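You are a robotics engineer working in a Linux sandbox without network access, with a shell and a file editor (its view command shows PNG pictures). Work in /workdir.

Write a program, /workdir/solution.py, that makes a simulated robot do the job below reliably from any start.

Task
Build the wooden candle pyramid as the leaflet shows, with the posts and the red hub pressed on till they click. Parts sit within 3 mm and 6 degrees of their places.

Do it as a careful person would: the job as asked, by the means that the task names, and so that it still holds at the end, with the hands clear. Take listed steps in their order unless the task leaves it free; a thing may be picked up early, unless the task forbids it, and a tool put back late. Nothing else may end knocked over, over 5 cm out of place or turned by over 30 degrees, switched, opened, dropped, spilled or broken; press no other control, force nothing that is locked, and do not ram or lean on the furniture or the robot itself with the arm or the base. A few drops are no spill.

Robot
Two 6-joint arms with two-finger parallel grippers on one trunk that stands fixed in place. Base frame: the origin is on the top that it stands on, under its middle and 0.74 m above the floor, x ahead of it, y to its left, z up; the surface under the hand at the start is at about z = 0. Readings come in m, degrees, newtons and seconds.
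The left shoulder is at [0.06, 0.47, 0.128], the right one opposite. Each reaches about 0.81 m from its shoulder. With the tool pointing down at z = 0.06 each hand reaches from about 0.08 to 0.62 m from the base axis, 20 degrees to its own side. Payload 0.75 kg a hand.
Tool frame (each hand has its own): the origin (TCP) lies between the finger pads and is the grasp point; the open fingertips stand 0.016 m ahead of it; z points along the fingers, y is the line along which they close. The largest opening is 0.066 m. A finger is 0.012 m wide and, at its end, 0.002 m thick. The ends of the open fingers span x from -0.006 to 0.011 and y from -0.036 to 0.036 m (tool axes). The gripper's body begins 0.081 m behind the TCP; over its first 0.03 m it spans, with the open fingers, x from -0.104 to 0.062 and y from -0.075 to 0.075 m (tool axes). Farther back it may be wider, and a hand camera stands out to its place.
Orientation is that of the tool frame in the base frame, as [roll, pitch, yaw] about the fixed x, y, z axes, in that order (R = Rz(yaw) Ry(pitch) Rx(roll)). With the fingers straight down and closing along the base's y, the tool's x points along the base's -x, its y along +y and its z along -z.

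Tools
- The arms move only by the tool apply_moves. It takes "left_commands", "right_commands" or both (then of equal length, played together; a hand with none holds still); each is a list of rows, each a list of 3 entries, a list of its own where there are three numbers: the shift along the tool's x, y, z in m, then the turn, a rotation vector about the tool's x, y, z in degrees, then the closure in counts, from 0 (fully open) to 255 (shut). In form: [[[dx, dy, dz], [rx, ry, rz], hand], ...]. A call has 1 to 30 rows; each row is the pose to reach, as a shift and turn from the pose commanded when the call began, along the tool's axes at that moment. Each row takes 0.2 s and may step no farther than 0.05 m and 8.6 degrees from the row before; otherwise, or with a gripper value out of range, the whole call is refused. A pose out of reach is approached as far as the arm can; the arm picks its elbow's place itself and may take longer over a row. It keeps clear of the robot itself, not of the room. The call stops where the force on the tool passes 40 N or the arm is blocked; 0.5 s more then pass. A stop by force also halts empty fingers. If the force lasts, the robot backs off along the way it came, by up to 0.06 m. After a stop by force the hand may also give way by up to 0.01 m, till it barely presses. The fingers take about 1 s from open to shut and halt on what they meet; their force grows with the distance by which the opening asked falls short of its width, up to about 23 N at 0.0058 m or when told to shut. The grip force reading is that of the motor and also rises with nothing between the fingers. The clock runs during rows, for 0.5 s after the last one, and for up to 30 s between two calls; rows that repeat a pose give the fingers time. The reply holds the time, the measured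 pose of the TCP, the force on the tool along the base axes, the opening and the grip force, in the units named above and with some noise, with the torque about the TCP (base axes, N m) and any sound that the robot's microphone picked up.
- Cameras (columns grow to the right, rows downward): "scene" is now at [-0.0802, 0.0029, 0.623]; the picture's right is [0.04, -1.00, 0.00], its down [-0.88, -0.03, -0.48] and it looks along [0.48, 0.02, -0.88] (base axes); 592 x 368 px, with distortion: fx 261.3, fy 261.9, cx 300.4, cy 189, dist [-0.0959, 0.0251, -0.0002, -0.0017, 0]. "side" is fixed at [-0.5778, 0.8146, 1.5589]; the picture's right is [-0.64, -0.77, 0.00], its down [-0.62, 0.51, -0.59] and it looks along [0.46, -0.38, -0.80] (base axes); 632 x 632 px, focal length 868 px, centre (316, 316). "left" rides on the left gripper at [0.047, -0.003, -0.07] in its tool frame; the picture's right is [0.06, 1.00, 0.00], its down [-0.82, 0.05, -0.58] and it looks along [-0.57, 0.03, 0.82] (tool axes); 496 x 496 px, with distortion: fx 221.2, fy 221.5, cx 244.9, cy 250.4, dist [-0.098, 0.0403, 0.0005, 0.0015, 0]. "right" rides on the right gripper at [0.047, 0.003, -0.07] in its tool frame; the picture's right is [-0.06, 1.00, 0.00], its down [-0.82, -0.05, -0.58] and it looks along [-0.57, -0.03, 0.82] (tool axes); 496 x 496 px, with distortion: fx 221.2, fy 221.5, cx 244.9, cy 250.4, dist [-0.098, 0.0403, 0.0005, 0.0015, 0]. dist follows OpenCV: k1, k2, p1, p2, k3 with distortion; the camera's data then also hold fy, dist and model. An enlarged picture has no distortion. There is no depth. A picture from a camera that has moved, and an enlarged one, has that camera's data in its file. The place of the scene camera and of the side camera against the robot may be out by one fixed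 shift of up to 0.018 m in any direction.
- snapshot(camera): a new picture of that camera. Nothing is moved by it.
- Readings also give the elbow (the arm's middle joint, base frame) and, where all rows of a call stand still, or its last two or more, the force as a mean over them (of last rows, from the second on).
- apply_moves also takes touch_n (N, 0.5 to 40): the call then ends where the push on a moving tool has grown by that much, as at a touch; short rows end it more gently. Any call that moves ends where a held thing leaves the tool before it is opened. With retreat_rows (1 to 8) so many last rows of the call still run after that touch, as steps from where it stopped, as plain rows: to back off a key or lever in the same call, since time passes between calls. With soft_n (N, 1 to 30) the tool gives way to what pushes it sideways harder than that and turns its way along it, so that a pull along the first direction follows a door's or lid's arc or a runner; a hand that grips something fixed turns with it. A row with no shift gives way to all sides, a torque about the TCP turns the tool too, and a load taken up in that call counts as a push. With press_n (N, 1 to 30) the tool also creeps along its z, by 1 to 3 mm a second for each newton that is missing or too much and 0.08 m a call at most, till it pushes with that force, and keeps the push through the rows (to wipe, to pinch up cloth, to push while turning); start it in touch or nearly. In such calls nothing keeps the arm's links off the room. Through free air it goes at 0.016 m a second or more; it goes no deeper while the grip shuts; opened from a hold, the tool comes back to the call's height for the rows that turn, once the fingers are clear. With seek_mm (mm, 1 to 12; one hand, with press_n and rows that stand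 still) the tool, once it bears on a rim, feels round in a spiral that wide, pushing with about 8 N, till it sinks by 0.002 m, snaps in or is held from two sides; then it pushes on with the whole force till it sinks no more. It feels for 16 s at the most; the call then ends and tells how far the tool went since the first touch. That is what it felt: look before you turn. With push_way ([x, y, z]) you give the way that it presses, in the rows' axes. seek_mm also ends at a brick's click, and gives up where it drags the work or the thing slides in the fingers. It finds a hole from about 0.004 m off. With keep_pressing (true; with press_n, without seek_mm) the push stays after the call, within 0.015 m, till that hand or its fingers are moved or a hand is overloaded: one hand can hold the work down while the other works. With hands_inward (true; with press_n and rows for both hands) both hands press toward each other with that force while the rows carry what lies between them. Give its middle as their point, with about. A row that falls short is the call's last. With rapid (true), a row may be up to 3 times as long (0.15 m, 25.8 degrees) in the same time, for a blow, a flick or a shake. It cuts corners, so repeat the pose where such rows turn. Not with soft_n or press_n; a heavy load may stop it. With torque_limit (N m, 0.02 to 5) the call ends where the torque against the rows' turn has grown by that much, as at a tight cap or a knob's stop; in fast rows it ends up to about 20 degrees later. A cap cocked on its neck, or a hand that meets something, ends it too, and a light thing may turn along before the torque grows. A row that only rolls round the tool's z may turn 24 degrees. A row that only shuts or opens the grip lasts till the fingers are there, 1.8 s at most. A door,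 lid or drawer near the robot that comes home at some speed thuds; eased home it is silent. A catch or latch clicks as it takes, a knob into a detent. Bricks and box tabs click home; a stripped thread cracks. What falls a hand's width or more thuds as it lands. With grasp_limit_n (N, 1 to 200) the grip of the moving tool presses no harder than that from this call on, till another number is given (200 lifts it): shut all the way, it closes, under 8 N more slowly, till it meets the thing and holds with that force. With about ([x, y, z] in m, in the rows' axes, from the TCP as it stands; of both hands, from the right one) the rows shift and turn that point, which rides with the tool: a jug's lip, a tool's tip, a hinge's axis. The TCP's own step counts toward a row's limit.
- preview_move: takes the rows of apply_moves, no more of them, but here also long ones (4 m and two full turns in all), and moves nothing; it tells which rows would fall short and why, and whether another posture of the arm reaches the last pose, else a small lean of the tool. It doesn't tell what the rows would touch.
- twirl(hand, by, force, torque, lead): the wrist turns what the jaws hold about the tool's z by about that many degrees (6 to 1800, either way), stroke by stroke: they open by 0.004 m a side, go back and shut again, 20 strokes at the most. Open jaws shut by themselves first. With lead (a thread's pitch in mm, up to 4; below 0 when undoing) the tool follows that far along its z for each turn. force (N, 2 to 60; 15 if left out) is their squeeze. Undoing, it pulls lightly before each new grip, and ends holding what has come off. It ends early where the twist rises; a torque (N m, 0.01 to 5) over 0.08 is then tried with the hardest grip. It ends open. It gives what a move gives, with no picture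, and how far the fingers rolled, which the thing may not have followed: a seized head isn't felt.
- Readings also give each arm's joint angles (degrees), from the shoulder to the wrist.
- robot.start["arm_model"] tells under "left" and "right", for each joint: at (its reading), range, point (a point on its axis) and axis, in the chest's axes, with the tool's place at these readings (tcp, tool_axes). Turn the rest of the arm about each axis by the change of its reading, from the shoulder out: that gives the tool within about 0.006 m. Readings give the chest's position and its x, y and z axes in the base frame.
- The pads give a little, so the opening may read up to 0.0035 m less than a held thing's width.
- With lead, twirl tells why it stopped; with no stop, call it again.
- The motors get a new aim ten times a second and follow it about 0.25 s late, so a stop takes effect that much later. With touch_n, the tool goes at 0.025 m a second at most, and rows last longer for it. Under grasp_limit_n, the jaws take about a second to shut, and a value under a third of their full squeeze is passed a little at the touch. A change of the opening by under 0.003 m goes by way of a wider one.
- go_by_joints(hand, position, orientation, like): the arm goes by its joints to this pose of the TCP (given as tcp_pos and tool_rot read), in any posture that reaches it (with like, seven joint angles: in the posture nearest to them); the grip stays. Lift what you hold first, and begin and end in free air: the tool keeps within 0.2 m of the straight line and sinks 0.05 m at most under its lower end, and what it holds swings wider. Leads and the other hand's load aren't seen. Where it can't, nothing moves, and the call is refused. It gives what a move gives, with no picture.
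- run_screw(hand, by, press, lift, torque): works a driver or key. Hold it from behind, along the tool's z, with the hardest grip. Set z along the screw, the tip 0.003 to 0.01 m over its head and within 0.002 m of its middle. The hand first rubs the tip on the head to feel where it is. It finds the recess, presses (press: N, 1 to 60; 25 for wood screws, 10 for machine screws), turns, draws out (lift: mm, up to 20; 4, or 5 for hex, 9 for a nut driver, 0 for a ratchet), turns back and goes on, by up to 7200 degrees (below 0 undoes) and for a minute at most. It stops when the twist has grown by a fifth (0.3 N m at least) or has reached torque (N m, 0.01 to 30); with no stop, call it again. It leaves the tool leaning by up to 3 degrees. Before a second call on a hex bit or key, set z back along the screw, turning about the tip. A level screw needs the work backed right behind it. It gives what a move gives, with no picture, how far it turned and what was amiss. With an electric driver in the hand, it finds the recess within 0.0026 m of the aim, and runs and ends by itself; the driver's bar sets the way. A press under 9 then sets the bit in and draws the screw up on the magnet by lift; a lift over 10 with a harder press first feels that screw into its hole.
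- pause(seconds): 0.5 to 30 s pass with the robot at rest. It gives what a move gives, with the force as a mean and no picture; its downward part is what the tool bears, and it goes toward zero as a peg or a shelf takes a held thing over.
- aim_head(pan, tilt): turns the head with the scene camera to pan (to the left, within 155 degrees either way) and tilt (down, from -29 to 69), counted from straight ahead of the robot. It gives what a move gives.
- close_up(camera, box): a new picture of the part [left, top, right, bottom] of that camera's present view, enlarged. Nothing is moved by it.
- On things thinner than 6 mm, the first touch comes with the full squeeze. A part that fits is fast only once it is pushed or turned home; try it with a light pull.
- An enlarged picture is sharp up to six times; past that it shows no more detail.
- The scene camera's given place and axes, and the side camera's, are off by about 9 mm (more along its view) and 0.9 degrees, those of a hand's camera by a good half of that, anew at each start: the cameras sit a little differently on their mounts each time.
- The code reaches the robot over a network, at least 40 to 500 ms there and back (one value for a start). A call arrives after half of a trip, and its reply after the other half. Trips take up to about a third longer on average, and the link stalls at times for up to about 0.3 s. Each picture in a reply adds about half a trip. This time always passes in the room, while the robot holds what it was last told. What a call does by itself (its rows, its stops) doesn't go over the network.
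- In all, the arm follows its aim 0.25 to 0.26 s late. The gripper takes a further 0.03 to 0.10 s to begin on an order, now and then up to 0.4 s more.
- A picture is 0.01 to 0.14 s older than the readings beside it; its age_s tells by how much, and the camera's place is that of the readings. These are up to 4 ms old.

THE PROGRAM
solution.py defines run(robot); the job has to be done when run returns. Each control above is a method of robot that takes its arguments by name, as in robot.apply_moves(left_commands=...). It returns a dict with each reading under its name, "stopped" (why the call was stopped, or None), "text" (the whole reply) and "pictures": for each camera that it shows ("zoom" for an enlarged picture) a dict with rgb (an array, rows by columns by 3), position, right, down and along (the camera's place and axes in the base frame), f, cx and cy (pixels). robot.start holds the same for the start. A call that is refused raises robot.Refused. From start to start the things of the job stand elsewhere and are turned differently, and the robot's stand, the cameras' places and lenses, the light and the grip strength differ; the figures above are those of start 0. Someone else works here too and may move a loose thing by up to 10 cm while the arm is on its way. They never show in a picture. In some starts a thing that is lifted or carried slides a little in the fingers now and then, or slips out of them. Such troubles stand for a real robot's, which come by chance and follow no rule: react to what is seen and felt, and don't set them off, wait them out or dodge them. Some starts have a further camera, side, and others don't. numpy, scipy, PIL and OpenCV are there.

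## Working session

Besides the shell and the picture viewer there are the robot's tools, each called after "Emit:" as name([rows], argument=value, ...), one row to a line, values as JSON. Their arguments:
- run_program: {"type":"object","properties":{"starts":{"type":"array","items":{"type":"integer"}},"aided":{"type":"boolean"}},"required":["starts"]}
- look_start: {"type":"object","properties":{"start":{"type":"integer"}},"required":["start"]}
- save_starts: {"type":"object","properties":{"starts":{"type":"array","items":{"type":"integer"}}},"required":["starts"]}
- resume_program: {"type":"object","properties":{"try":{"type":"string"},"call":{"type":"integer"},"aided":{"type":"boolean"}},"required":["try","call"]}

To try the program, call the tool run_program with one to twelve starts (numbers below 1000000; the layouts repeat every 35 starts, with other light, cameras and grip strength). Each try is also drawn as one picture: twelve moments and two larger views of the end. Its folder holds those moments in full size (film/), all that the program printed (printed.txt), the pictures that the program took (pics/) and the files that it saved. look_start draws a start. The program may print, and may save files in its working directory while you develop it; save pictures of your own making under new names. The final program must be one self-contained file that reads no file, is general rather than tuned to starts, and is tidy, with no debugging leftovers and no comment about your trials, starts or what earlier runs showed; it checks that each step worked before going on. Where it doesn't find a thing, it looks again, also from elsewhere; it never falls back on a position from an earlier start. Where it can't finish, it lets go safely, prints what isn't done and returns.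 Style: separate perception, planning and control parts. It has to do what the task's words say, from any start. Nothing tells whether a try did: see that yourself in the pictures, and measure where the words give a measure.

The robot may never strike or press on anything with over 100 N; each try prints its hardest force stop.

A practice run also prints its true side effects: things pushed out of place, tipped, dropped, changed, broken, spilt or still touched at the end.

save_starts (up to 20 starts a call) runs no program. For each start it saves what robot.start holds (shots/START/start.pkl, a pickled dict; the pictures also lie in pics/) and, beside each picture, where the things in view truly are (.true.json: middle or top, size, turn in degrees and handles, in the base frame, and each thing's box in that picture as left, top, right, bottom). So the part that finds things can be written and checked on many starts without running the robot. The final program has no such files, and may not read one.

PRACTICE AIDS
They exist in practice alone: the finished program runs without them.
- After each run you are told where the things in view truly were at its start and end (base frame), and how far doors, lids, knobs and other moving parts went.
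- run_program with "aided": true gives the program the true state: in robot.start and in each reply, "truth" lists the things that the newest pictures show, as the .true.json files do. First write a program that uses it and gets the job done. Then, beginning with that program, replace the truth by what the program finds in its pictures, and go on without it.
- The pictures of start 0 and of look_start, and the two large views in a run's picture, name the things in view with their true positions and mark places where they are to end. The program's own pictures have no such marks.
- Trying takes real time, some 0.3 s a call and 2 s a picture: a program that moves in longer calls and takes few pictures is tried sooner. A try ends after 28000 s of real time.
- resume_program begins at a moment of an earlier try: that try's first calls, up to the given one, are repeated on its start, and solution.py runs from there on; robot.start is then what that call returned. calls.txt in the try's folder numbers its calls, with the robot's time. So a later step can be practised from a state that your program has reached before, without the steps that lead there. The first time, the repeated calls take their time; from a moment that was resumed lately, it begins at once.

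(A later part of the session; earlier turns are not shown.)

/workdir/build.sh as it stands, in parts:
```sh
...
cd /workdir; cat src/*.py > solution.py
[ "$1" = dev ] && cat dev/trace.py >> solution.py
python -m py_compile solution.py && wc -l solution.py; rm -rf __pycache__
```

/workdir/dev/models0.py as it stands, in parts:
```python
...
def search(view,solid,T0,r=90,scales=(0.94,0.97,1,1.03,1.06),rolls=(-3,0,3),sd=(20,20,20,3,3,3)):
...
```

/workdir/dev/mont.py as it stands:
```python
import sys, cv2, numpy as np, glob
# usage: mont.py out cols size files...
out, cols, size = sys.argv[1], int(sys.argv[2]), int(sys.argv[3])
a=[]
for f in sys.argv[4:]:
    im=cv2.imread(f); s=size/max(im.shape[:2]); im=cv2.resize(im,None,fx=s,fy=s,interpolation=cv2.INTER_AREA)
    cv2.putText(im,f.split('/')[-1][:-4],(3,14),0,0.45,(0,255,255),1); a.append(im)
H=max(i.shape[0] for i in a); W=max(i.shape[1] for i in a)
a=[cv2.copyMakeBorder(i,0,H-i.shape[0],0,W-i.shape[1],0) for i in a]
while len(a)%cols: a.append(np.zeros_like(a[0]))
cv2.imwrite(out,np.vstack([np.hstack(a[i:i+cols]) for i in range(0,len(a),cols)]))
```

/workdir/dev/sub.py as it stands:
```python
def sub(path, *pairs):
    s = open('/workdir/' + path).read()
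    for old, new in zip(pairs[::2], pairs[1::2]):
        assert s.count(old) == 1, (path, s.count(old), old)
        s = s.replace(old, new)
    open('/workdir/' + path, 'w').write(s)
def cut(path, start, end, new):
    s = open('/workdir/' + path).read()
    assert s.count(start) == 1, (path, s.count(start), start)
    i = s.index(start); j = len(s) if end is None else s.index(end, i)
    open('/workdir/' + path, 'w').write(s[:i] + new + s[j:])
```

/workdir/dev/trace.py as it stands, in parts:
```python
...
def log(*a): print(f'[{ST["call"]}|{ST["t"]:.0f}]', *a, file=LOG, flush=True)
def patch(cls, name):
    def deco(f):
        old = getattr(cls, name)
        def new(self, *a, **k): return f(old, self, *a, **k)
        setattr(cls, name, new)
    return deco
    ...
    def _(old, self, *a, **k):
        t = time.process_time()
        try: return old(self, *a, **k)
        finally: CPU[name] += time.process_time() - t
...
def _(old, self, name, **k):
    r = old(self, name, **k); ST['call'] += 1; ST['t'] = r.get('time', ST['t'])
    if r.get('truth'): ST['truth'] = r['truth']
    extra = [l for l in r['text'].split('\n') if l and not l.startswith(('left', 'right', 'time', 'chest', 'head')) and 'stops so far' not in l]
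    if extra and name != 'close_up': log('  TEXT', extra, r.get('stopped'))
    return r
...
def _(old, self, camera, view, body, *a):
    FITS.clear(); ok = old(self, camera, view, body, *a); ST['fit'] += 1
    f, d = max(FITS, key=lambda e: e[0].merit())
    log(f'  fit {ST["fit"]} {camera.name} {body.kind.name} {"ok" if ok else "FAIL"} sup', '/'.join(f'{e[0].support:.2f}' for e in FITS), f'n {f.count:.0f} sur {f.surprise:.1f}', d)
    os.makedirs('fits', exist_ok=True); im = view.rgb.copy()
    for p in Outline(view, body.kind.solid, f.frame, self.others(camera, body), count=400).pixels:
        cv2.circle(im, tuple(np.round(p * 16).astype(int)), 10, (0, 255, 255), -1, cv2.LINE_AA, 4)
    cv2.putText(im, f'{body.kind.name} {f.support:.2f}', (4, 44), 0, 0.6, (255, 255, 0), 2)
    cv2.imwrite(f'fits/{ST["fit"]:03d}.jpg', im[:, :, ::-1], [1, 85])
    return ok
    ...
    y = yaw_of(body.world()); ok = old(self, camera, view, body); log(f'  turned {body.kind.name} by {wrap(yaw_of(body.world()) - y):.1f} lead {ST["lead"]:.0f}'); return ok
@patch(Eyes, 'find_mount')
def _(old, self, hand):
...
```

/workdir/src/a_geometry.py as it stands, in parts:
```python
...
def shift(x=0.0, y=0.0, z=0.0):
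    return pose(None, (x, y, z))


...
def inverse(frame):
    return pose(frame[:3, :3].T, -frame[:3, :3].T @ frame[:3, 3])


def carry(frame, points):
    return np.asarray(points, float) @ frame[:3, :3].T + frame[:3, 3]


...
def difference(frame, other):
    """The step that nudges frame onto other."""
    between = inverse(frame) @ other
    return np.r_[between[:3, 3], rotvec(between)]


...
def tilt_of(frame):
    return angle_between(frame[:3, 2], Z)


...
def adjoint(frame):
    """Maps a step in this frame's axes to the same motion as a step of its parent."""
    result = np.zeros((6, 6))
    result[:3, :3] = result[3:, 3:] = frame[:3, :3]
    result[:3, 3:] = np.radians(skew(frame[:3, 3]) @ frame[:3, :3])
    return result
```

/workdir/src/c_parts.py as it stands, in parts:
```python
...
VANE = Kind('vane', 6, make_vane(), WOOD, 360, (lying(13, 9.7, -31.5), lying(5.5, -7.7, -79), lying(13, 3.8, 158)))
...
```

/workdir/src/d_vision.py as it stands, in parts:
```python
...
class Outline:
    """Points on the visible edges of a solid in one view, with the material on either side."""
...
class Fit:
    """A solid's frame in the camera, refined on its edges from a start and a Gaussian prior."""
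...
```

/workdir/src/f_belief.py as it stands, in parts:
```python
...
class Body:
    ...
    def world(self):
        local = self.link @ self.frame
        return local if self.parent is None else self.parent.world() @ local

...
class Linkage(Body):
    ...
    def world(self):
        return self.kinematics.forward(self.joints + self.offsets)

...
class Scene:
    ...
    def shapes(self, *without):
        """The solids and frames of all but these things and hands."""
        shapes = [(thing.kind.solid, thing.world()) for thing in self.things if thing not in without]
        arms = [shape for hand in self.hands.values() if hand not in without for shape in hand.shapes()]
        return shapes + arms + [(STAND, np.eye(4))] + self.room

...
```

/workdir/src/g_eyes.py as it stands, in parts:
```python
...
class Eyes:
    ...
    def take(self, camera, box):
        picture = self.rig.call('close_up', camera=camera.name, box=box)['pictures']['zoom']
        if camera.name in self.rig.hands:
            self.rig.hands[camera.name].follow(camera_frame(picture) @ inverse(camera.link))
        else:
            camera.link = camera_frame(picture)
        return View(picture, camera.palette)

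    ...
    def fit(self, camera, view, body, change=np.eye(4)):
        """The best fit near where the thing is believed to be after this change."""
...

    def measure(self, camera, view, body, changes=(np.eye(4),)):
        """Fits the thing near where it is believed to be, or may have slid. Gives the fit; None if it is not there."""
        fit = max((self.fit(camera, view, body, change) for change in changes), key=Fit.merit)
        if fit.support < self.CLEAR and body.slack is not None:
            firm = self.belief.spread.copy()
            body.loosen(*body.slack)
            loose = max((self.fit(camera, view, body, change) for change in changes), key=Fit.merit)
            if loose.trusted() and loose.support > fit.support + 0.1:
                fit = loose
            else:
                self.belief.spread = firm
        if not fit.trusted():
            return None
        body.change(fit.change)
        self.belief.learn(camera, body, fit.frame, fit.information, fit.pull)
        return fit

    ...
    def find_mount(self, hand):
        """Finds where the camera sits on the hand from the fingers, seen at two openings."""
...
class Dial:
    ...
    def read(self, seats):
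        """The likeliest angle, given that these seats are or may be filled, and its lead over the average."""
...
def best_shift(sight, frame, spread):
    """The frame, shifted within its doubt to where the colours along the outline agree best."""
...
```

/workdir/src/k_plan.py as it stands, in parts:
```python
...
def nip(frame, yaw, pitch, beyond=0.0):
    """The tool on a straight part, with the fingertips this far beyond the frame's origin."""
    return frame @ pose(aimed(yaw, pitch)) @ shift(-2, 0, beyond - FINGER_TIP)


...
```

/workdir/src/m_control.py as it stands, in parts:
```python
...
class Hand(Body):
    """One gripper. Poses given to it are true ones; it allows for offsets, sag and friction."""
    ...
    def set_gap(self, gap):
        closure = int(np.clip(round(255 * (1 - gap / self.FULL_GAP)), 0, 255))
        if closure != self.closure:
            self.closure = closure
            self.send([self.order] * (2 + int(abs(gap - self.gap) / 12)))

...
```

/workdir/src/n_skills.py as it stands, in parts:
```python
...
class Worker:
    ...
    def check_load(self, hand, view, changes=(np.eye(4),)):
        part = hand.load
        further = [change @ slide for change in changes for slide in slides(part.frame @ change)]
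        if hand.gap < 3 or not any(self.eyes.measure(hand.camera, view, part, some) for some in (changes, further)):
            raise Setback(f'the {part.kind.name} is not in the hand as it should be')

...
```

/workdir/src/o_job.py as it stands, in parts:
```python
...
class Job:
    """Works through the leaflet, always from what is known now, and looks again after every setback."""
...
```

View /tmp/m.png

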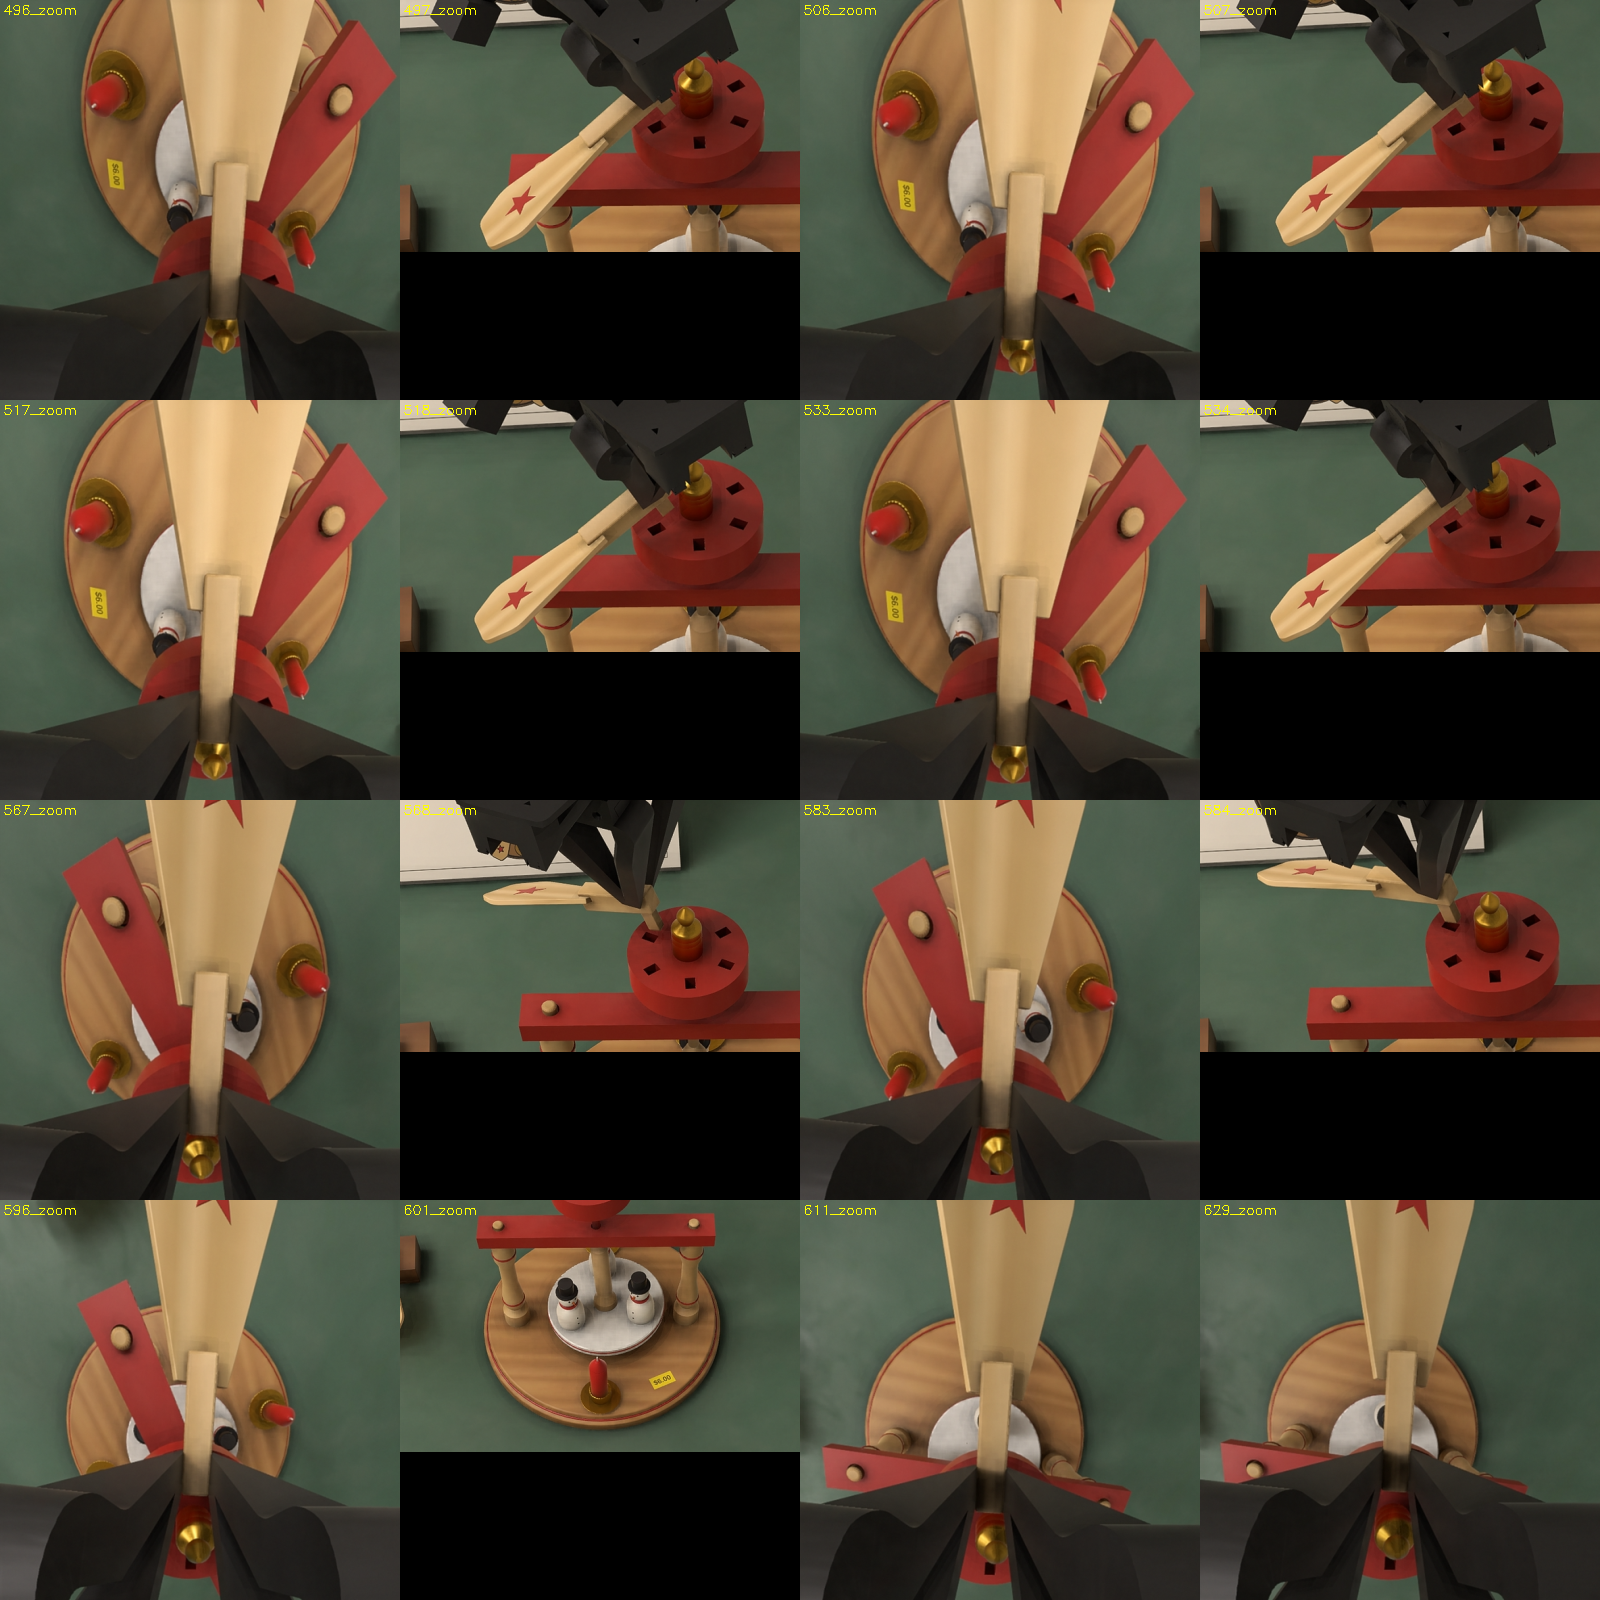

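```bash
cd /workdir && export OMP_NUM_THREADS=1 && cat > dev/v145.py <<'EOF'
import sys, glob, json, pickle, os
exec(''.join(open(f).read() for f in sorted(glob.glob('/workdir/src/*.py'))))
np.set_printoptions(precision=1, suppress=True, linewidth=220)
def load(j):
    d = json.load(open(j)); d['rgb'] = cv2.imread(j[:-4] + 'png')[:, :, ::-1].copy(); return d
class Fake:
    Refused = KeyError
    def close_up(self, **k): return dict(text='', pictures=dict(zoom=load(self.js.pop(0))))
run = '036_start145'
robot = Fake(); robot.start = pickle.load(open('shots/145/start.pkl', 'rb'))
job = Job(robot); hand = job.rig.hands['left']
Hand.set_gap = lambda self, gap: robot.start.update({f'{self.name}_finger_gap': (gap - 0.1) / 1000})
js = sorted(glob.glob(f'runs/{run}/pics/0[0-9][0-9]_zoom.json'))
robot.js = [j for j in js if json.load(open(j))['position'][2] < 0.6]
print(job.eyes.find_mount(hand)); hand.set_gap(7.5)
for n in sys.argv[1:]:
    robot.js = [f'runs/{run}/pics/{n}_zoom.json']; view = job.eyes.take(hand.camera, None)
    eye = inverse(hand.camera.world()); others = [(s, eye @ f) for s, f in hand.shapes()[:1]]
    print(n, 'tool tilt', tilt_of(hand.world()))
    best = None
    for pitch in range(-10, 61, 10):
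        load_ = inverse(nip(shift(8, 0, 3.5), 180, pitch)); prior = eye @ hand.world() @ load_
        steps = adjoint(inverse(load_)) * (5, 1, 3, 3, 7, 3); spread = steps @ steps.T
        sight = (view, VANE.solid, others)
        f = max(Fit([sight], prior, spread), Fit([sight], prior, spread, best_shift(sight, prior, spread)), key=Fit.merit)
        w = hand.camera.world() @ f.frame; t = inverse(w) @ hand.world()
        print('   ', pitch, f'{f.support:.2f} n {f.count:.0f} sur {f.surprise:.1f} slope {np.degrees(np.arcsin(w[2, 0])):.1f} tip in part', carry(t, np.array([2, 0, 16.])))
        im = view.rgb.copy()
        for p in Outline(view, VANE.solid, f.frame, others, count=400).pixels: cv2.circle(im, tuple(np.round(p * 16).astype(int)), 14, (0, 255, 255), -1, cv2.LINE_AA, 4)
        cv2.imwrite(f'/tmp/v_{n}_{pitch}.png', im[:, :, ::-1])
EOF
python dev/v145.py 492 494 496 567 611; P=runs/036_start145/pics; python dev/mont.py /tmp/m.png 4 400 $P/485_zoom.png $P/487_zoom.png $P/492_zoom.png $P/494_zoom.png $P/609_zoom.png $P/612_zoom.png $P/645_zoom.png $P/650_zoom.png
```

```text
True
492 tool tilt 139.15453952094973
    -10 0.83 n 110 sur 4.1 slope -9.2 tip in part [ 1.8  0.6 -0.3]
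    0 0.96 n 111 sur 3.0 slope -5.4 tip in part [1.8 0.2 2.7]
    10 0.96 n 113 sur 1.8 slope -5.3 tip in part [2.  0.2 3. ]
    20 0.95 n 113 sur 1.3 slope -5.1 tip in part [2.2 0.2 3.2]
    30 0.94 n 113 sur 2.2 slope -4.8 tip in part [2.4 0.2 3.5]
    40 0.83 n 114 sur 3.3 slope -3.1 tip in part [3.2 0.1 5.2]
    50 0.16 n 180 sur 2.2 slope 11.8 tip in part [ 6.8 -0.1  5.4]
    60 0.10 n 185 sur 0.7 slope 25.2 tip in part [ 9.4 -0.1  0.6]
494 tool tilt 158.87175804283692
    -10 0.81 n 143 sur 1.3 slope -31.6 tip in part [3.1 0.2 4.6]
    0 0.75 n 124 sur 1.6 slope -25.5 tip in part [ 2.6 -0.1  4.8]
    10 0.60 n 121 sur 2.1 slope -18.7 tip in part [ 3.1 -0.2  5.8]
    20 0.51 n 118 sur 2.3 slope -6.5 tip in part [0.5 0.1 8. ]
    30 0.28 n 118 sur 1.6 slope 7.6 tip in part [ 5.5 -0.5  5.7]
    40 0.15 n 169 sur 0.6 slope 21.1 tip in part [ 7.6 -0.5  4.3]
    50 0.13 n 228 sur 2.8 slope 29.1 tip in part [15.6 -0.8  3.9]
    60 0.10 n 184 sur 0.6 slope 36.5 tip in part [9.  0.1 1.1]
496 tool tilt 165.2855237606469
    -10 0.73 n 138 sur 1.2 slope -25.9 tip in part [3.  0.3 4.3]
    0 0.70 n 143 sur 2.2 slope -24.4 tip in part [3.1 0.3 5.3]
    10 0.51 n 122 sur 2.0 slope -12.1 tip in part [ 3.1 -0.4  5.5]
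    20 0.44 n 117 sur 1.9 slope 0.6 tip in part [3.  0.4 6.8]
    30 0.37 n 120 sur 1.8 slope 12.1 tip in part [2.1 0.3 8. ]
    40 0.11 n 161 sur 0.5 slope 25.5 tip in part [ 7.7 -0.5  4.5]
    50 0.11 n 205 sur 0.7 slope 33.5 tip in part [10.2 -0.3  3.4]
    60 0.16 n 178 sur 0.6 slope 42.5 tip in part [8.5 0.  0.9]
567 tool tilt 170.97964531359978
    -10 0.73 n 164 sur 1.6 slope -23.8 tip in part [ 3.2 -0.1  5.3]
    0 0.59 n 124 sur 1.7 slope -13.6 tip in part [ 2.7 -0.   5. ]
    10 0.58 n 119 sur 2.6 slope -10.8 tip in part [ 2.6 -0.1  5. ]
    20 0.31 n 117 sur 2.3 slope 7.2 tip in part [ 0.4 -0.6  7.8]
    30 0.11 n 179 sur 1.3 slope 25.0 tip in part [ 9.3 -0.1  6.7]
    40 0.11 n 165 sur 0.6 slope 31.9 tip in part [ 7.7 -0.5  4.6]
    50 0.11 n 202 sur 0.7 slope 40.3 tip in part [ 8.6 -0.8  3.1]
    60 0.14 n 183 sur 0.7 slope 48.9 tip in part [ 9.3 -0.1  1. ]
611 tool tilt 171.27746477313264
    -10 0.74 n 180 sur 1.8 slope -11.8 tip in part [3.5 0.1 5.3]
    0 0.61 n 130 sur 2.2 slope -0.6 tip in part [ 0.2 -0.3  5. ]
    10 0.61 n 139 sur 3.0 slope 6.5 tip in part [-1.2 -0.4  7.2]
    20 0.51 n 143 sur 3.7 slope 16.7 tip in part [-3.7 -0.4 10.4]
    30 0.18 n 158 sur 1.8 slope 33.3 tip in part [ 5.7 -0.4  5.5]
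    40 0.15 n 146 sur 0.6 slope 43.5 tip in part [ 6.4 -0.4  4.4]
    50 0.09 n 198 sur 0.3 slope 53.2 tip in part [8.9 0.  3.2]
    60 0.14 n 183 sur 0.5 slope 62.0 tip in part [8.9 0.1 1. ]
```

View /tmp/m.png

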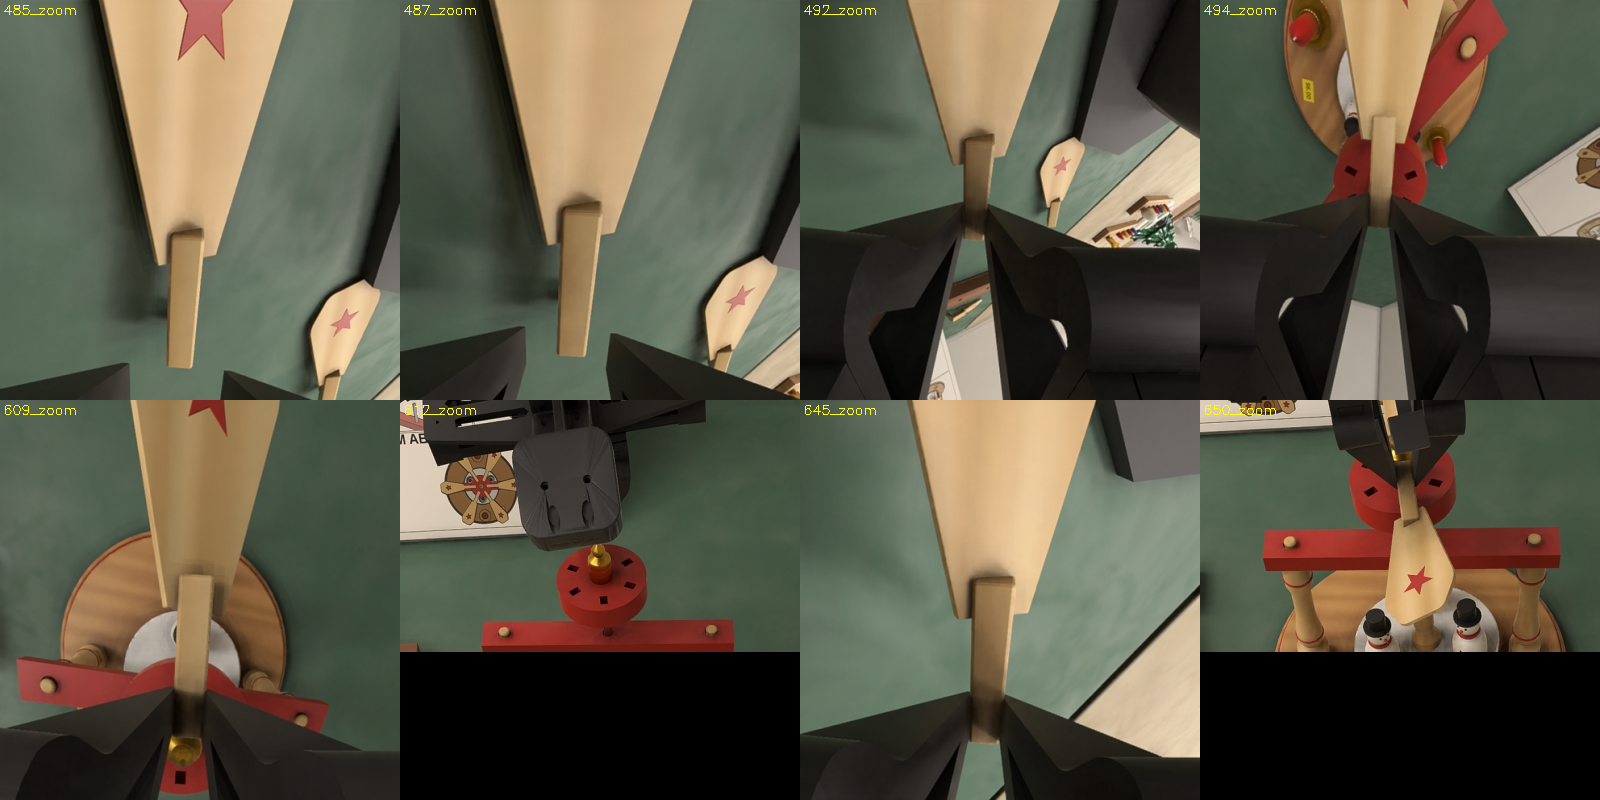

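```bash
cd /workdir && export OMP_NUM_THREADS=1 && sed -i 's/range(-10, 61, 10)/range(-50, 1, 10)/' dev/v145.py && python dev/v145.py 494 496 567 611 629; python - <<'EOF'
import glob, re, collections, numpy as np
S = collections.defaultdict(list)
for lg in sorted(glob.glob('runs/03[0-7]_*/log.txt')):
    kind = None
    for l in open(lg):
        m = re.search(r'----- FIT (\w+)', l)
        if m: kind = m[1]
        if '=====' in l or 'SET DOWN' in l or 'LEFT' in l: kind = None
        m = re.search(r'fit (\d+) (left|right) (\w+) (ok|FAIL) sup ([\d./]+) n (\d+)', l)
        if m and m[3] == kind: S[kind].append((float(m[5].split('/')[0]), max(map(float, m[5].split('/'))), int(m[6]), lg.split('/')[1], m[1]))
for k, v in S.items():
    a = np.array([x[:3] for x in v]); print(k, len(v), 'first', np.percentile(a[:, 0], [1, 5, 10, 25, 50, 90]).round(2), 'best', np.percentile(a[:, 1], [1, 5, 10, 25, 50]).round(2), 'n', np.percentile(a[:, 2], [5, 50]))
    print('   low', [(x[0], x[1], x[3], x[4]) for x in sorted(v, key=lambda x: x[1])[:8]])
EOF
```

```text
True
494 tool tilt 158.87175804283692
    -50 0.30 n 223 sur 0.5 slope -69.8 tip in part [ 6.6 -0.2  1.8]
    -40 0.33 n 222 sur 1.3 slope -56.7 tip in part [5.4 0.6 0.1]
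    -30 0.51 n 219 sur 1.5 slope -44.9 tip in part [ 4.2  0.6 -0.4]
    -20 0.49 n 193 sur 0.5 slope -39.8 tip in part [ 5.4 -0.   2.7]
    -10 0.81 n 143 sur 1.3 slope -31.6 tip in part [3.1 0.2 4.6]
    0 0.75 n 124 sur 1.6 slope -25.5 tip in part [ 2.6 -0.1  4.8]
496 tool tilt 165.2855237606469
    -50 0.28 n 223 sur 1.2 slope -62.3 tip in part [5.4 0.4 0.1]
    -40 0.24 n 224 sur 0.4 slope -53.7 tip in part [ 7.2 -0.1  2.5]
    -30 0.41 n 219 sur 1.4 slope -39.9 tip in part [4.4 0.7 0. ]
    -20 0.45 n 211 sur 1.2 slope -35.3 tip in part [4.1 0.6 1.7]
    -10 0.73 n 138 sur 1.2 slope -25.9 tip in part [3.  0.3 4.3]
    0 0.70 n 143 sur 2.2 slope -24.4 tip in part [3.1 0.3 5.3]
567 tool tilt 170.97964531359978
    -50 0.32 n 222 sur 1.6 slope -50.8 tip in part [ 4.9  0.1 -2.6]
    -40 0.27 n 221 sur 0.7 slope -46.9 tip in part [ 5.3 -0.1  1.1]
    -30 0.47 n 213 sur 1.2 slope -33.9 tip in part [3.7 0.3 0.9]
    -20 0.72 n 162 sur 1.1 slope -25.4 tip in part [ 3.1 -0.2  3.6]
    -10 0.73 n 164 sur 1.6 slope -23.8 tip in part [ 3.2 -0.1  5.3]
    0 0.59 n 124 sur 1.7 slope -13.6 tip in part [ 2.7 -0.   5. ]
611 tool tilt 171.27746477313264
    -50 0.36 n 222 sur 1.4 slope -37.6 tip in part [ 4.7  0.3 -1.5]
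    -40 0.39 n 223 sur 1.3 slope -29.7 tip in part [ 4.2  0.4 -0.4]
    -30 0.75 n 180 sur 1.4 slope -15.9 tip in part [ 3.  -0.   1.5]
    -20 0.76 n 178 sur 1.0 slope -13.3 tip in part [ 3.4 -0.   3.9]
    -10 0.74 n 180 sur 1.8 slope -11.8 tip in part [3.5 0.1 5.3]
    0 0.61 n 130 sur 2.2 slope -0.6 tip in part [ 0.2 -0.3  5. ]
629 tool tilt 168.59140992054776
    -50 0.33 n 224 sur 1.3 slope -36.5 tip in part [ 4.7  0.2 -1.3]
    -40 0.36 n 223 sur 1.1 slope -28.8 tip in part [4.5 0.3 0.1]
    -30 0.74 n 180 sur 1.4 slope -13.9 tip in part [ 3.  -0.1  1.4]
    -20 0.76 n 179 sur 1.0 slope -11.4 tip in part [ 3.3 -0.1  3.6]
    -10 0.75 n 177 sur 1.8 slope -9.8 tip in part [3.4 0.  5.3]
    0 0.61 n 130 sur 2.3 slope 0.6 tip in part [ 0.7 -0.3  5.1]
turntable 284 first [0.3  0.54 0.76 0.84 0.88 0.93] best [0.75 0.78 0.81 0.86 0.89] n [254. 259.]
   low [(0.72, 0.72, '033_start81', '33'), (0.73, 0.73, '032_start80', '33'), (0.75, 0.75, '030_start48', '33'), (0.75, 0.75, '031_start49', '33'), (0.75, 0.75, '033_start71', '46'), (0.76, 0.76, '030_start50', '33'), (0.76, 0.76, '032_start82', '33'), (0.76, 0.76, '033_start71', '42')]
snowman 775 first [0.57 0.65 0.67 0.72 0.79 0.89] best [0.66 0.68 0.7  0.73 0.79] n [167. 196.]
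   low [(0.57, 0.63, '032_start72', '78'), (0.6, 0.63, '032_start85', '68'), (0.64, 0.64, '030_start37', '57'), (0.62, 0.65, '030_start50', '68'), (0.63, 0.65, '032_start72', '68'), (0.64, 0.65, '032_start72', '81'), (0.64, 0.66, '030_start44', '78'), (0.65, 0.66, '032_start72', '76')]
post 619 first [0.35 0.75 0.8  0.85 0.88 0.93] best [0.65 0.77 0.81 0.85 0.88] n [170. 191.]
   low [(0.25, 0.48, '037_start30', '701'), (0.45, 0.48, '037_start30', '702'), (0.26, 0.48, '037_start30', '703'), (0.44, 0.49, '037_start30', '697'), (0.44, 0.5, '037_start30', '700'), (0.34, 0.52, '037_start30', '698'), (0.32, 0.64, '037_start30', '370'), (0.67, 0.67, '037_start30', '619')]
candle 669 first [0.6  0.74 0.78 0.84 0.9  0.96] best [0.67 0.74 0.79 0.84 0.9 ] n [ 68.4 140. ]
   low [(0.56, 0.56, '031_start53', '126'), (0.57, 0.57, '032_start88', '102'), (0.58, 0.59, '030_start39', '121'), (0.59, 0.59, '030_start39', '123'), (0.6, 0.6, '033_start71', '136'), (0.62, 0.62, '033_start74', '112'), (0.66, 0.66, '037_start20', '121'), (0.66, 0.67, '030_start39', '113')]
crossbar 327 first [0.57 0.67 0.77 0.86 0.97 1.  ] best [0.61 0.68 0.78 0.89 0.97] n [132.3 164. ]
   low [(0.56, 0.57, '032_start78', '183'), (0.58, 0.58, '032_start78', '181'), (0.59, 0.6, '032_start78', '177'), (0.6, 0.61, '032_start78', '173'), (0.62, 0.62, '032_start78', '169'), (0.62, 0.62, '032_start78', '179'), (0.63, 0.63, '032_start78', '165'), (0.63, 0.63, '032_start78', '171')]
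hub 211 first [0.18 0.8  0.83 0.9  0.91 0.95] best [0.74 0.82 0.85 0.9  0.92] n [203.5 221. ]
   low [(0.68, 0.69, '032_start78', '270'), (0.72, 0.72, '032_start78', '245'), (0.73, 0.73, '032_start78', '353'), (0.79, 0.79, '030_start37', '146'), (0.81, 0.81, '030_start44', '249'), (0.82, 0.82, '030_start37', '149'), (0.82, 0.82, '030_start39', '150'), (0.82, 0.82, '030_start39', '153')]
vane 1444 first [0.44 0.76 0.79 0.82 0.86 0.91] best [0.73 0.77 0.8  0.83 0.86] n [ 89.15 125.  ]
   low [(0.6, 0.65, '037_start149', '248'), (0.71, 0.71, '031_start53', '241'), (0.7, 0.71, '033_start71', '265'), (0.72, 0.72, '031_start53', '237'), (0.72, 0.72, '031_start53', '247'), (0.72, 0.72, '033_start81', '244'), (0.68, 0.72, '033_start81', '246'), (0.73, 0.73, '030_start48', '162')]
```

```bash
cd /workdir && export OMP_NUM_THREADS=1 && python - <<'EOF'
exec(open('/workdir/dev/sub.py').read())
sub('src/g_eyes.py', '''    def measure(self, camera, view, body, changes=(np.eye(4),)):
        """Fits the thing near where it is believed to be, or may have slid. Gives the fit; None if it is not there."""
''', '''    def measure(self, camera, view, body, changes=(np.eye(4),), further=()):
        """Fits the thing after one of these changes or, if that is unclear, of the further ones. None if it is not there."""
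''', '''loose = max((self.fit(camera, view, body, change) for change in changes), key=Fit.merit)''',
'''loose = max((self.fit(camera, view, body, change) for change in (*changes, *further)), key=Fit.merit)''')
sub('src/n_skills.py', "not any(self.eyes.measure(hand.camera, view, part, some) for some in (changes, further))", "not self.eyes.measure(hand.camera, view, part, changes, further)")
sub('dev/trace.py', "    os.makedirs('fits', exist_ok=True); im", "    if ok and len(a) > 1 and any(ok.change is c for c in a[1]): log('  SLID', body.kind.name, difference(np.eye(4), ok.change))\n    os.makedirs('fits', exist_ok=True); im",
 "@patch(Eyes, 'find_mount')", "@patch(Eyes, 'gauge')\ndef _(old, self, camera, base):\n    f = old(self, camera, base); log('gauge', camera.name, f and f'{f.support:.2f} {f.surprise:.1f}'); return f\n@patch(Eyes, 'find_mount')")
EOF
sed -n 140,330p src/k_plan.py; cat runs/034_start20/printed.txt runs/035_start55/printed.txt runs/037_start20/printed.txt; grep -n "SETBACK\|=====\|FOUND\|FORGET\|LEFT\|SET DOWN" runs/037_start20/log.txt | cut -c1-170 | head -60
```

```text
    for floor, extra, reaches, about in sorted(((extra + sum(reach.floor for reach in reaches), extra, reaches, about)
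                                                for extra, reaches, about in choices), key=FIRST):
        bar = best[-1][0] if len(best) == count else limit
        if floor >= bar:
            break
        for reach in reaches:
            floor += reach.cost - reach.floor if floor < bar else 0
        if floor < bar:
            best = sorted(best + [(floor, reaches, about)], key=FIRST)[:count]
    return best


class Planner:
    REGRIP = 7

    def __init__(self, scene):
        self.scene, self.hands = scene, list(scene.hands.values())
        self.taboos, self.leeway = {hand: [] for hand in self.hands}, 0

    def space(self, hand, gap, *without, leeway=0):
        """The free space of the bare hand, with the other hand taken to be out of the way."""
        shapes = self.scene.shapes(hand.load, *self.hands, *without)
        return Space(hand.kinematics, shapes, gap, None, self.leeway + leeway, self.taboos[hand])

    def roadway(self, hand):
        """The free space of the hand as it is now, load and all."""
        load = carry(hand.load.frame, hand.load.kind.cloud) if hand.load else None
        return Space(hand.kinematics, self.scene.shapes(hand.load, hand), hand.gap, load)

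    def at_rest(self, space, kind, frame, grip):
        return Reach(space, [frame @ turn for turn in HANDLING[kind].spins], grip)

    def at_seat(self, space, seat, grip):
        return Reach(space, [seat.world() @ turn for turn in HANDLING[seat.kind].spins], grip, rim_height(seat.kind) + 25)

    def picks(self, kind):
        """For each hand, loose part and grip: the grip's cost and the reach."""
        for hand, part in itertools.product(self.hands, self.scene.loose(kind)):
            spaces = {gap: self.space(hand, gap, part) for gap in {grip.gap for grip in HANDLING[kind].grips}}
            frame = part.world()
            for grip in HANDLING[kind].grips:
                yield grip.cost, [self.at_rest(spaces[grip.gap], kind, frame, grip)], (hand, part)

    def fittings(self, kind):
        """For each hand, free seat and grip: the grip's cost and the reach."""
        for hand in self.hands:
            space = self.space(hand, HANDLING[kind].parting)
            for seat, grip in itertools.product(self.scene.free(kind), HANDLING[kind].usual):
                yield grip.cost, [self.at_seat(space, seat, grip)], (hand, seat)

    def next_move(self, kind):
        """The best move: a part goes straight to a seat or to a spot from where it gets there, or the rotor is turned."""
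        picks, fittings = list(self.picks(kind)), list(self.fittings(kind))
        if not cheapest(fittings):
            return self.cranking(kind)
        direct = [(extra, pick + fitting, (hand, part))
                  for (extra, pick, (hand, part)), (_, fitting, (other, _)) in itertools.product(picks, fittings)
                  if hand is other and pick[0].grip is fitting[0].grip]
        moves = [Move(cost, hand, part, pick.grip, pick.hold(part), None) for cost, (pick, _), (hand, part) in cheapest(direct)]
        if moves and moves[0].cost < self.REGRIP + 6:
            return moves[0]
        rests = {part: kind.leans(part.world()).argmin() for part in self.scene.loose(kind)}
        for landing in HANDLING[kind].landings:
            able = [pick for pick in picks if landing.rest <= rests[pick[2][1]] and landing.suits(pick[1][0].grip)]
            firsts = [(cost, pick.grip, hand, (part, pick)) for cost, (pick,), (hand, part) in self.best_of_each(able)]
            moves += [Move(cost, hand, part, pick.grip, pick.hold(part), put.frame) for cost, (put, _), (hand, (part, pick))
                      in cheapest(self.handovers(landing, firsts, fittings), limit=moves[0].cost if moves else np.inf)]
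            if moves:
                return min(moves, key=FIRST)
        return None

    def best_of_each(self, choices):
        return [best for hand in self.hands for best in cheapest([choice for choice in choices if choice[2][0] is hand], 2)]

    def onward(self, landing, fittings):
        """The grips by which a part gets on after this landing: into its seat, or else into a better rest."""
        if landing.rest == 0:
            return [(cost, fitting.grip, hand, None) for cost, (fitting,), (hand, _) in self.best_of_each(fittings)]
        handling = HANDLING[landing.kind]
        lies = next(other for other in handling.landings if other.rest == landing.rest)
        grips = [grip for better in handling.landings if better.rest < landing.rest
                 for grip in sorted(handling.grips, key=lambda grip: grip.cost) if lies.suits(grip) and better.suits(grip)]
        return [(grip.cost, grip, hand, None) for hand in self.hands for grip in grips[:4]]

    def handovers(self, landing, firsts, fittings):
        """The choices of landing a part by one of the first grips, and taking it anew by one that brings it on."""
        kind, lasts = landing.kind, self.onward(landing, fittings) if firsts else []
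        spaces = {(hand, grip): self.space(hand, grip.gap) for _, grip, hand, _ in firsts + lasts}
        settled = kind.landed(kind.rests[landing.rest])
        for spot in self.spots(landing) if lasts else ():
            puts, takes = ([(cost, self.at_rest(spaces[hand, grip], kind, spot @ frame, grip), (hand, about))
                            for cost, grip, hand, about in ends]
                           for ends, frame in ((firsts, landing.attitude), (lasts, settled)))
            for (first, put, about), (last, take, _) in itertools.product(puts, takes):
                yield self.REGRIP + first + last, [put, take], about

    def held_grip(self, hand, seated):
        """The grip by which the hand really holds its load, with the opening that lets it go in a seat or on the table."""
        return Grip(0, inverse(hand.load.frame), HANDLING[hand.load.kind].parting if seated else hand.gap + 14)

    def seat_for(self, hand):
        """A seat that the load can be brought to as it is held, and its frame there; else None."""
        kind, grip = hand.load.kind, self.held_grip(hand, True)
        space = self.space(hand, grip.gap, leeway=2)
        choices = [(0, [self.at_seat(space, seat, grip)], seat) for seat in self.scene.free(kind) if is_steady(kind, grip)]
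        return next(((seat, reach.frame) for _, (reach,), seat in cheapest(choices)), None)

    def spot_for(self, hand, planned=None):
        """A frame on the table in which to set the load down as it is held; else None."""
        kind, grip = hand.load.kind, self.held_grip(hand, False)
        space = self.space(hand, grip.gap, leeway=2)

        def options():
            if planned is not None:
                yield [(0, [self.at_rest(space, kind, planned, grip)], None)]
            landings = [landing for landing in HANDLING[kind].landings if landing.suits(grip)]
            for landing in landings:
                yield self.handovers(landing, [(0, grip, hand, None)], list(self.fittings(kind)))
            for landing in landings + [Landing(kind, None, pose(aimed(0, 10)) @ hand.load.frame)]:
                yield [(0, [self.at_rest(space, kind, spot @ landing.attitude, grip)], None) for spot in self.spots(landing)]

        return next((reaches[0].frame for choices in options() for _, reaches, _ in cheapest(choices)), None)

    def supplier(self, kind):
        """The hand that is to fit the next parts to the rotor: the one nearest to them, if it reaches."""
        seat = self.scene.free(kind)[0]
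        axis = seat.parent.world()[:3, 3]

        def cost(hand):
            facing = shift(*axis) @ spin(bearing(hand.kinematics.shoulder - axis) - yaw_of(seat.frame)) @ seat.frame
            tool = moved(facing, Z * 40) @ HANDLING[kind].usual[-2].frame
            away = sum(norm(hand.kinematics.shoulder - part.world()[:3, 3]) for part in self.scene.loose(kind))
            return strain(hand.kinematics.solve(tool)) > 3, away

        return min(self.hands, key=cost)

    def swing(self, hand, tool, kind):
        """How much nearer a swing of the rotor can bring a free seat to its supplier, and the poses of that swing."""
        best = (0, [])
        if not self.scene.free(kind):
            return best
        rotor = self.scene.one(TURNTABLE)
        axis, space = shift(*rotor.world()[:3, 3]), self.space(hand, HANDLING[kind].parting, *self.scene.family(rotor))
        facing = bearing(self.supplier(kind).kinematics.shoulder - axis[:3, 3])
        bearings = np.array([bearing(seat.world()[:3, 3] - axis[:3, 3]) - facing for seat in self.scene.free(kind)])
        for step in (-5, 5):
            tools = []
            for angle in range(step, 25 * step, step):
                tools.append(axis @ spin(angle) @ inverse(axis) @ tool)
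                ends = (tools[-1], tools[-1] @ shift(z=-STAND_OFF))
                awkward = max(strain(hand.kinematics.solve(end)) for end in ends)
                if awkward > 3.5 or space.room_at(*ends) < 3:
                    break
                before, after = (max(np.abs(wrap(bearings + turn)).min(), 20) for turn in (0, angle - 2.4 * step))
                best = max(best, (before - after - 8 * awkward, tools[:]), key=FIRST)
        return best

    def cranking(self, kind):
        """The best move that only turns the rotor, by a part already fitted to it."""
        moves = []
        for hand, seat in itertools.product(self.hands, self.scene.seats):
            if seat.kind is kind and seat.part and seat.parent is not self.scene.one(BASE):
                space = self.space(hand, HANDLING[kind].parting, seat.part)
                grips = [Grip(grip.cost, grip.frame, HANDLING[kind].parting) for grip in HANDLING[kind].usual]
                for cost, (reach,), _ in cheapest([(grip.cost, [self.at_seat(space, seat, grip)], None) for grip in grips]):
                    gain = self.swing(hand, reach.frame @ reach.grip.frame, kind)[0]
                    moves += [Move(cost - gain / 10, hand, seat.part, reach.grip, reach.hold(seat.part), None)] * int(gain > 0)
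        return min(moves, key=FIRST, default=None)

    def outlook(self, hand, point, turn):
        """A pose well above everything from which the hand's camera sees the point, turned off the arm's heading."""
        yaw, space = bearing(point - hand.kinematics.shoulder) + turn, self.roadway(hand)
        stances = [*itertools.product((110, 160, 210), (15, 30) if turn else (35, 15)), (20, -10), (-30, -20)]
        for height, (back, pitch) in itertools.product((195, 250), stances):
            tool = pose(aimed(yaw, pitch), point * (1, 1, 0) - heading(yaw) * back + Z * height)
            if strain(hand.kinematics.solve(tool)) < 3 and space.room_at(tool) >= 25:
                return tool
        return None

    def spots(self, landing):
        """Frames on the bare table over which a part may be landed, in the reach of both hands or of either."""
        kind, (low, high) = landing.kind, self.scene.table
        wide = np.linalg.norm(carry(landing.attitude, kind.cloud)[:, :2], axis=1).max()
        places = np.pad(grid(*(np.arange(low[k] + 110, high[k] - 110, 45) for k in (0, 1))), ((0, 0), (0, 1)))
        absent = self.hands + [hand.load for hand in self.hands]
        room = np.min([solid.distance(carry(inverse(frame), places + Z * 10)) for solid, frame in self.scene.shapes(*absent)], 0)
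        places = places[np.argsort(-np.minimum(room, wide + 50) + np.abs(places - (270, 0, 0)) @ (0.1, 0.04, 0))]
        zones = (cdist(places, [hand.kinematics.shoulder for hand in self.hands]) < 590) @ (1, 2)
        places = np.vstack([places[zones == zone][:count] for zone, count in ((3, 24), (1, 8), (2, 8))])
        yaws = range(0, 360, 30) if tilt_of(landing.attitude) > 1 else range(0, 180, 30) if kind is CROSSBAR else [0]
        spots = (shift(*place) @ spin(yaw) for place in places for yaw in yaws)
Setback: no snowman can be brought to its place
Setback: no snowman can be brought to its place
Setback: no snowman can be brought to its place
The pyramid is built.
Setback: no snowman can be brought to its place
Setback: no snowman can be brought to its place
The pyramid is built.
Setback: no snowman can be brought to its place
Setback: no snowman can be brought to its place
Setback: no snowman can be brought to its place
The pyramid is built.
2:[8|7]   FOUND leaflet [521.6  50.2   0.1] yaw -0 tilt 0.5
5:[9|7]   FOUND base [ 214.4 -110.9    0. ] yaw -6 tilt 0.0
7:[10|7]   FOUND rack [359.1 203.1  -0. ] yaw 0 tilt 0.0
10:[11|7]   FOUND turntable [ 386.  -594.6   -0. ] yaw 41 tilt 0.0
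12:[12|7]   FOUND crossbar [ 68.  198.5   0. ] yaw 148 tilt 0.0
15:[13|7]   FOUND hub [ 160.8 -330.8   -0. ] yaw -8 tilt 0.0
17:[14|7]   FOUND vane [289.7 312.6  12.5] yaw -82 tilt 34.5
19:[15|7]   FOUND vane [201.6 348.3  12.6] yaw -78 tilt 34.6
21:[16|7]   FOUND vane [238.2  57.3  13. ] yaw 93 tilt 32.8
23:[17|7]   FOUND vane [ 355.7 -124.8   13.1] yaw 44 tilt 34.0
25:[18|7]   FOUND vane [474.4 230.8  12.8] yaw -106 tilt 34.7
27:[19|7]   FOUND vane [437.9  -8.   13. ] yaw 81 tilt 34.1
29:[20|7]   FOUND post [ 242.  -307.8    0. ] yaw 0 tilt 0.0
31:[21|7]   FOUND post [ 328.9 -400.4    0. ] yaw -0 tilt 0.0
33:[22|7]   FOUND snowman [ 427.4 -310.7   -0. ] yaw -0 tilt 0.0
35:[23|7]   FOUND snowman [ 519.9 -373.7   -0. ] yaw 0 tilt 0.0
37:[24|7]   FOUND candle [ 334.6 -490.1   -0. ] yaw -4 tilt 0.0
39:[25|7]   FOUND candle [ 213.7 -492.5   -0. ] yaw -2 tilt 0.0
41:[31|7]   FOUND snowman [ 180.3 -475.8   12.9] yaw 2 tilt 95.8
61:[55|73] ===== PICK turntable right cost 3.4 grip 0 spare False at [ 392.4 -583.4   -0. ] yaw 41 tilt 0.0 
84:[77|105]   LEFT turntable seated [ 0.08 -0.37  0.18  0.17 -0.15 -0.  ]
87:[78|105] ===== PICK snowman right cost 5.5 grip 2 spare False at [ 524.6 -366.3   -0. ] yaw 0 tilt 0.0 
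114:[102|143]   LEFT snowman seated [-0.13 -0.13  0.19  0.15  0.35 -0.  ]
117:[103|143] ===== PICK snowman right cost 5.8 grip 2 spare False at [ 432.8 -302.2   -0. ] yaw 0 tilt 0.0 
145:[128|183]   LEFT snowman seated [ 0.28  0.09  0.09 -0.9   0.25 -0.  ]
148:[129|183] !!!!! SETBACK no snowman can be brought to its place
153:[134|194] !!!!! SETBACK no snowman can be brought to its place
157:[137|194]   FORGET snowman [ 182.6 -463.1   13.1] yaw 1 tilt 95.8
163:[141|200]   FORGET snowman [ 190.1 -463.1   -0. ] yaw 0 tilt 0.0
165:[142|200]   FOUND snowman [ 182.1 -462.7   12. ] yaw 1 tilt 95.9
167:[143|208] !!!!! SETBACK no snowman can be brought to its place
171:[146|208] ===== PICK snowman right cost 24.6 grip 11 spare True at [ 182.8 -463.2   12.7] yaw 1 tilt 95.8 spot
179:[157|229] ----- SET DOWN snowman [142.6  87.4  12.8] yaw -60 tilt 95.5
185:[166|246]   LEFT snowman loose [141.8  86.4  14.8] yaw -61 tilt 96.8
189:[168|254] ===== PICK snowman left cost 22.1 grip 18 spare True at [141.8  86.4  14.8] yaw -61 tilt 96.8 spot
197:[178|271] ----- SET DOWN snowman [187.6  62.5   0. ] yaw -135 tilt 0.0
203:[186|283]   LEFT snowman loose [187.5  61.2   1. ] yaw -135 tilt 0.2
206:[187|283] ===== PICK snowman left cost 4.9 grip 2 spare False at [187.5  61.2   1. ] yaw -135 tilt 0.2 
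231:[209|311]   LEFT snowman seated [ 0.32  0.11 -0.57 -0.18  0.61  0.  ]
235:[211|319] ===== PICK post right cost 1.3 grip 0 spare False at [ 333. -391.   -0.] yaw -0 tilt 0.0 
258:[233|349]   LEFT post seated [ 0.29 -0.1   1.66  0.21 -0.12  0.  ]
261:[234|349] ===== PICK post right cost 1.6 grip 0 spare False at [ 247.6 -296.5   -0. ] yaw 0 tilt 0.0 
284:[256|382]   LEFT post seated [ 0.06  0.    0.72 -0.04  0.1  -0.  ]
287:[257|382] ===== PICK candle right cost 1.2 grip 0 spare False at [ 337.3 -481.    -0. ] yaw -4 tilt 0.0 
311:[280|415]   LEFT candle seated [0.14 0.07 0.02 0.02 0.32 0.  ]
314:[281|415] ===== PICK candle right cost 3.3 grip 0 spare False at [ 215.5 -480.8   -0. ] yaw -2 tilt 0.0 
338:[305|451]   LEFT candle seated [ 0.17 -0.27 -0.07  0.08  0.3   0.  ]
342:[307|458] ===== PICK crossbar left cost 16.3 grip 2 spare False at [ 83.  212.8   0. ] yaw 148 tilt 0.0 spot
350:[317|474] ----- SET DOWN crossbar [  7.6 152.5   0. ] yaw 120 tilt 0.0
356:[325|483]   LEFT crossbar loose [  7.2 151.7   0.6] yaw 120 tilt 0.5
360:[328|491] ===== PICK crossbar right cost 3.7 grip 3 spare False at [  7.2 151.7   0.6] yaw 120 tilt 0.5 
395:[361|534]   LEFT crossbar seated [ 0.07 -0.18  0.57  0.03  0.21  0.14]
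398:[362|534] ===== PICK hub right cost 2.6 grip 1 spare False at [ 166.6 -317.2   -0. ] yaw -9 tilt 0.0 
425:[386|574]   LEFT hub seated [-0.01  0.07  0.17  0.01  0.05 -0.  ]
428:[388|580] ===== PICK vane left cost 5.2 grip 1 spare False at [218.9 360.1  11.7] yaw -79 tilt 34.5 
457:[414|618]   LEFT vane seated [ 0.32 -0.2  -0.53  1.42  2.83 -0.07]
460:[415|618] ===== PICK vane left cost 7.2 grip 2 spare False at [ 364.4 -114.5   13.3] yaw 43 tilt 34.1 
487:[439|659]   LEFT vane seated [ 0.34 -0.18 -0.3   1.43  2.98 -0.48]
490:[440|659] ===== PICK vane left cost 7.7 grip 1 spare False at [250.2  69.   13.1] yaw 92 tilt 32.9 
518:[467|703]   LEFT vane seated [ 0.29 -0.37 -0.51  1.76  3.34 -0.18]
```

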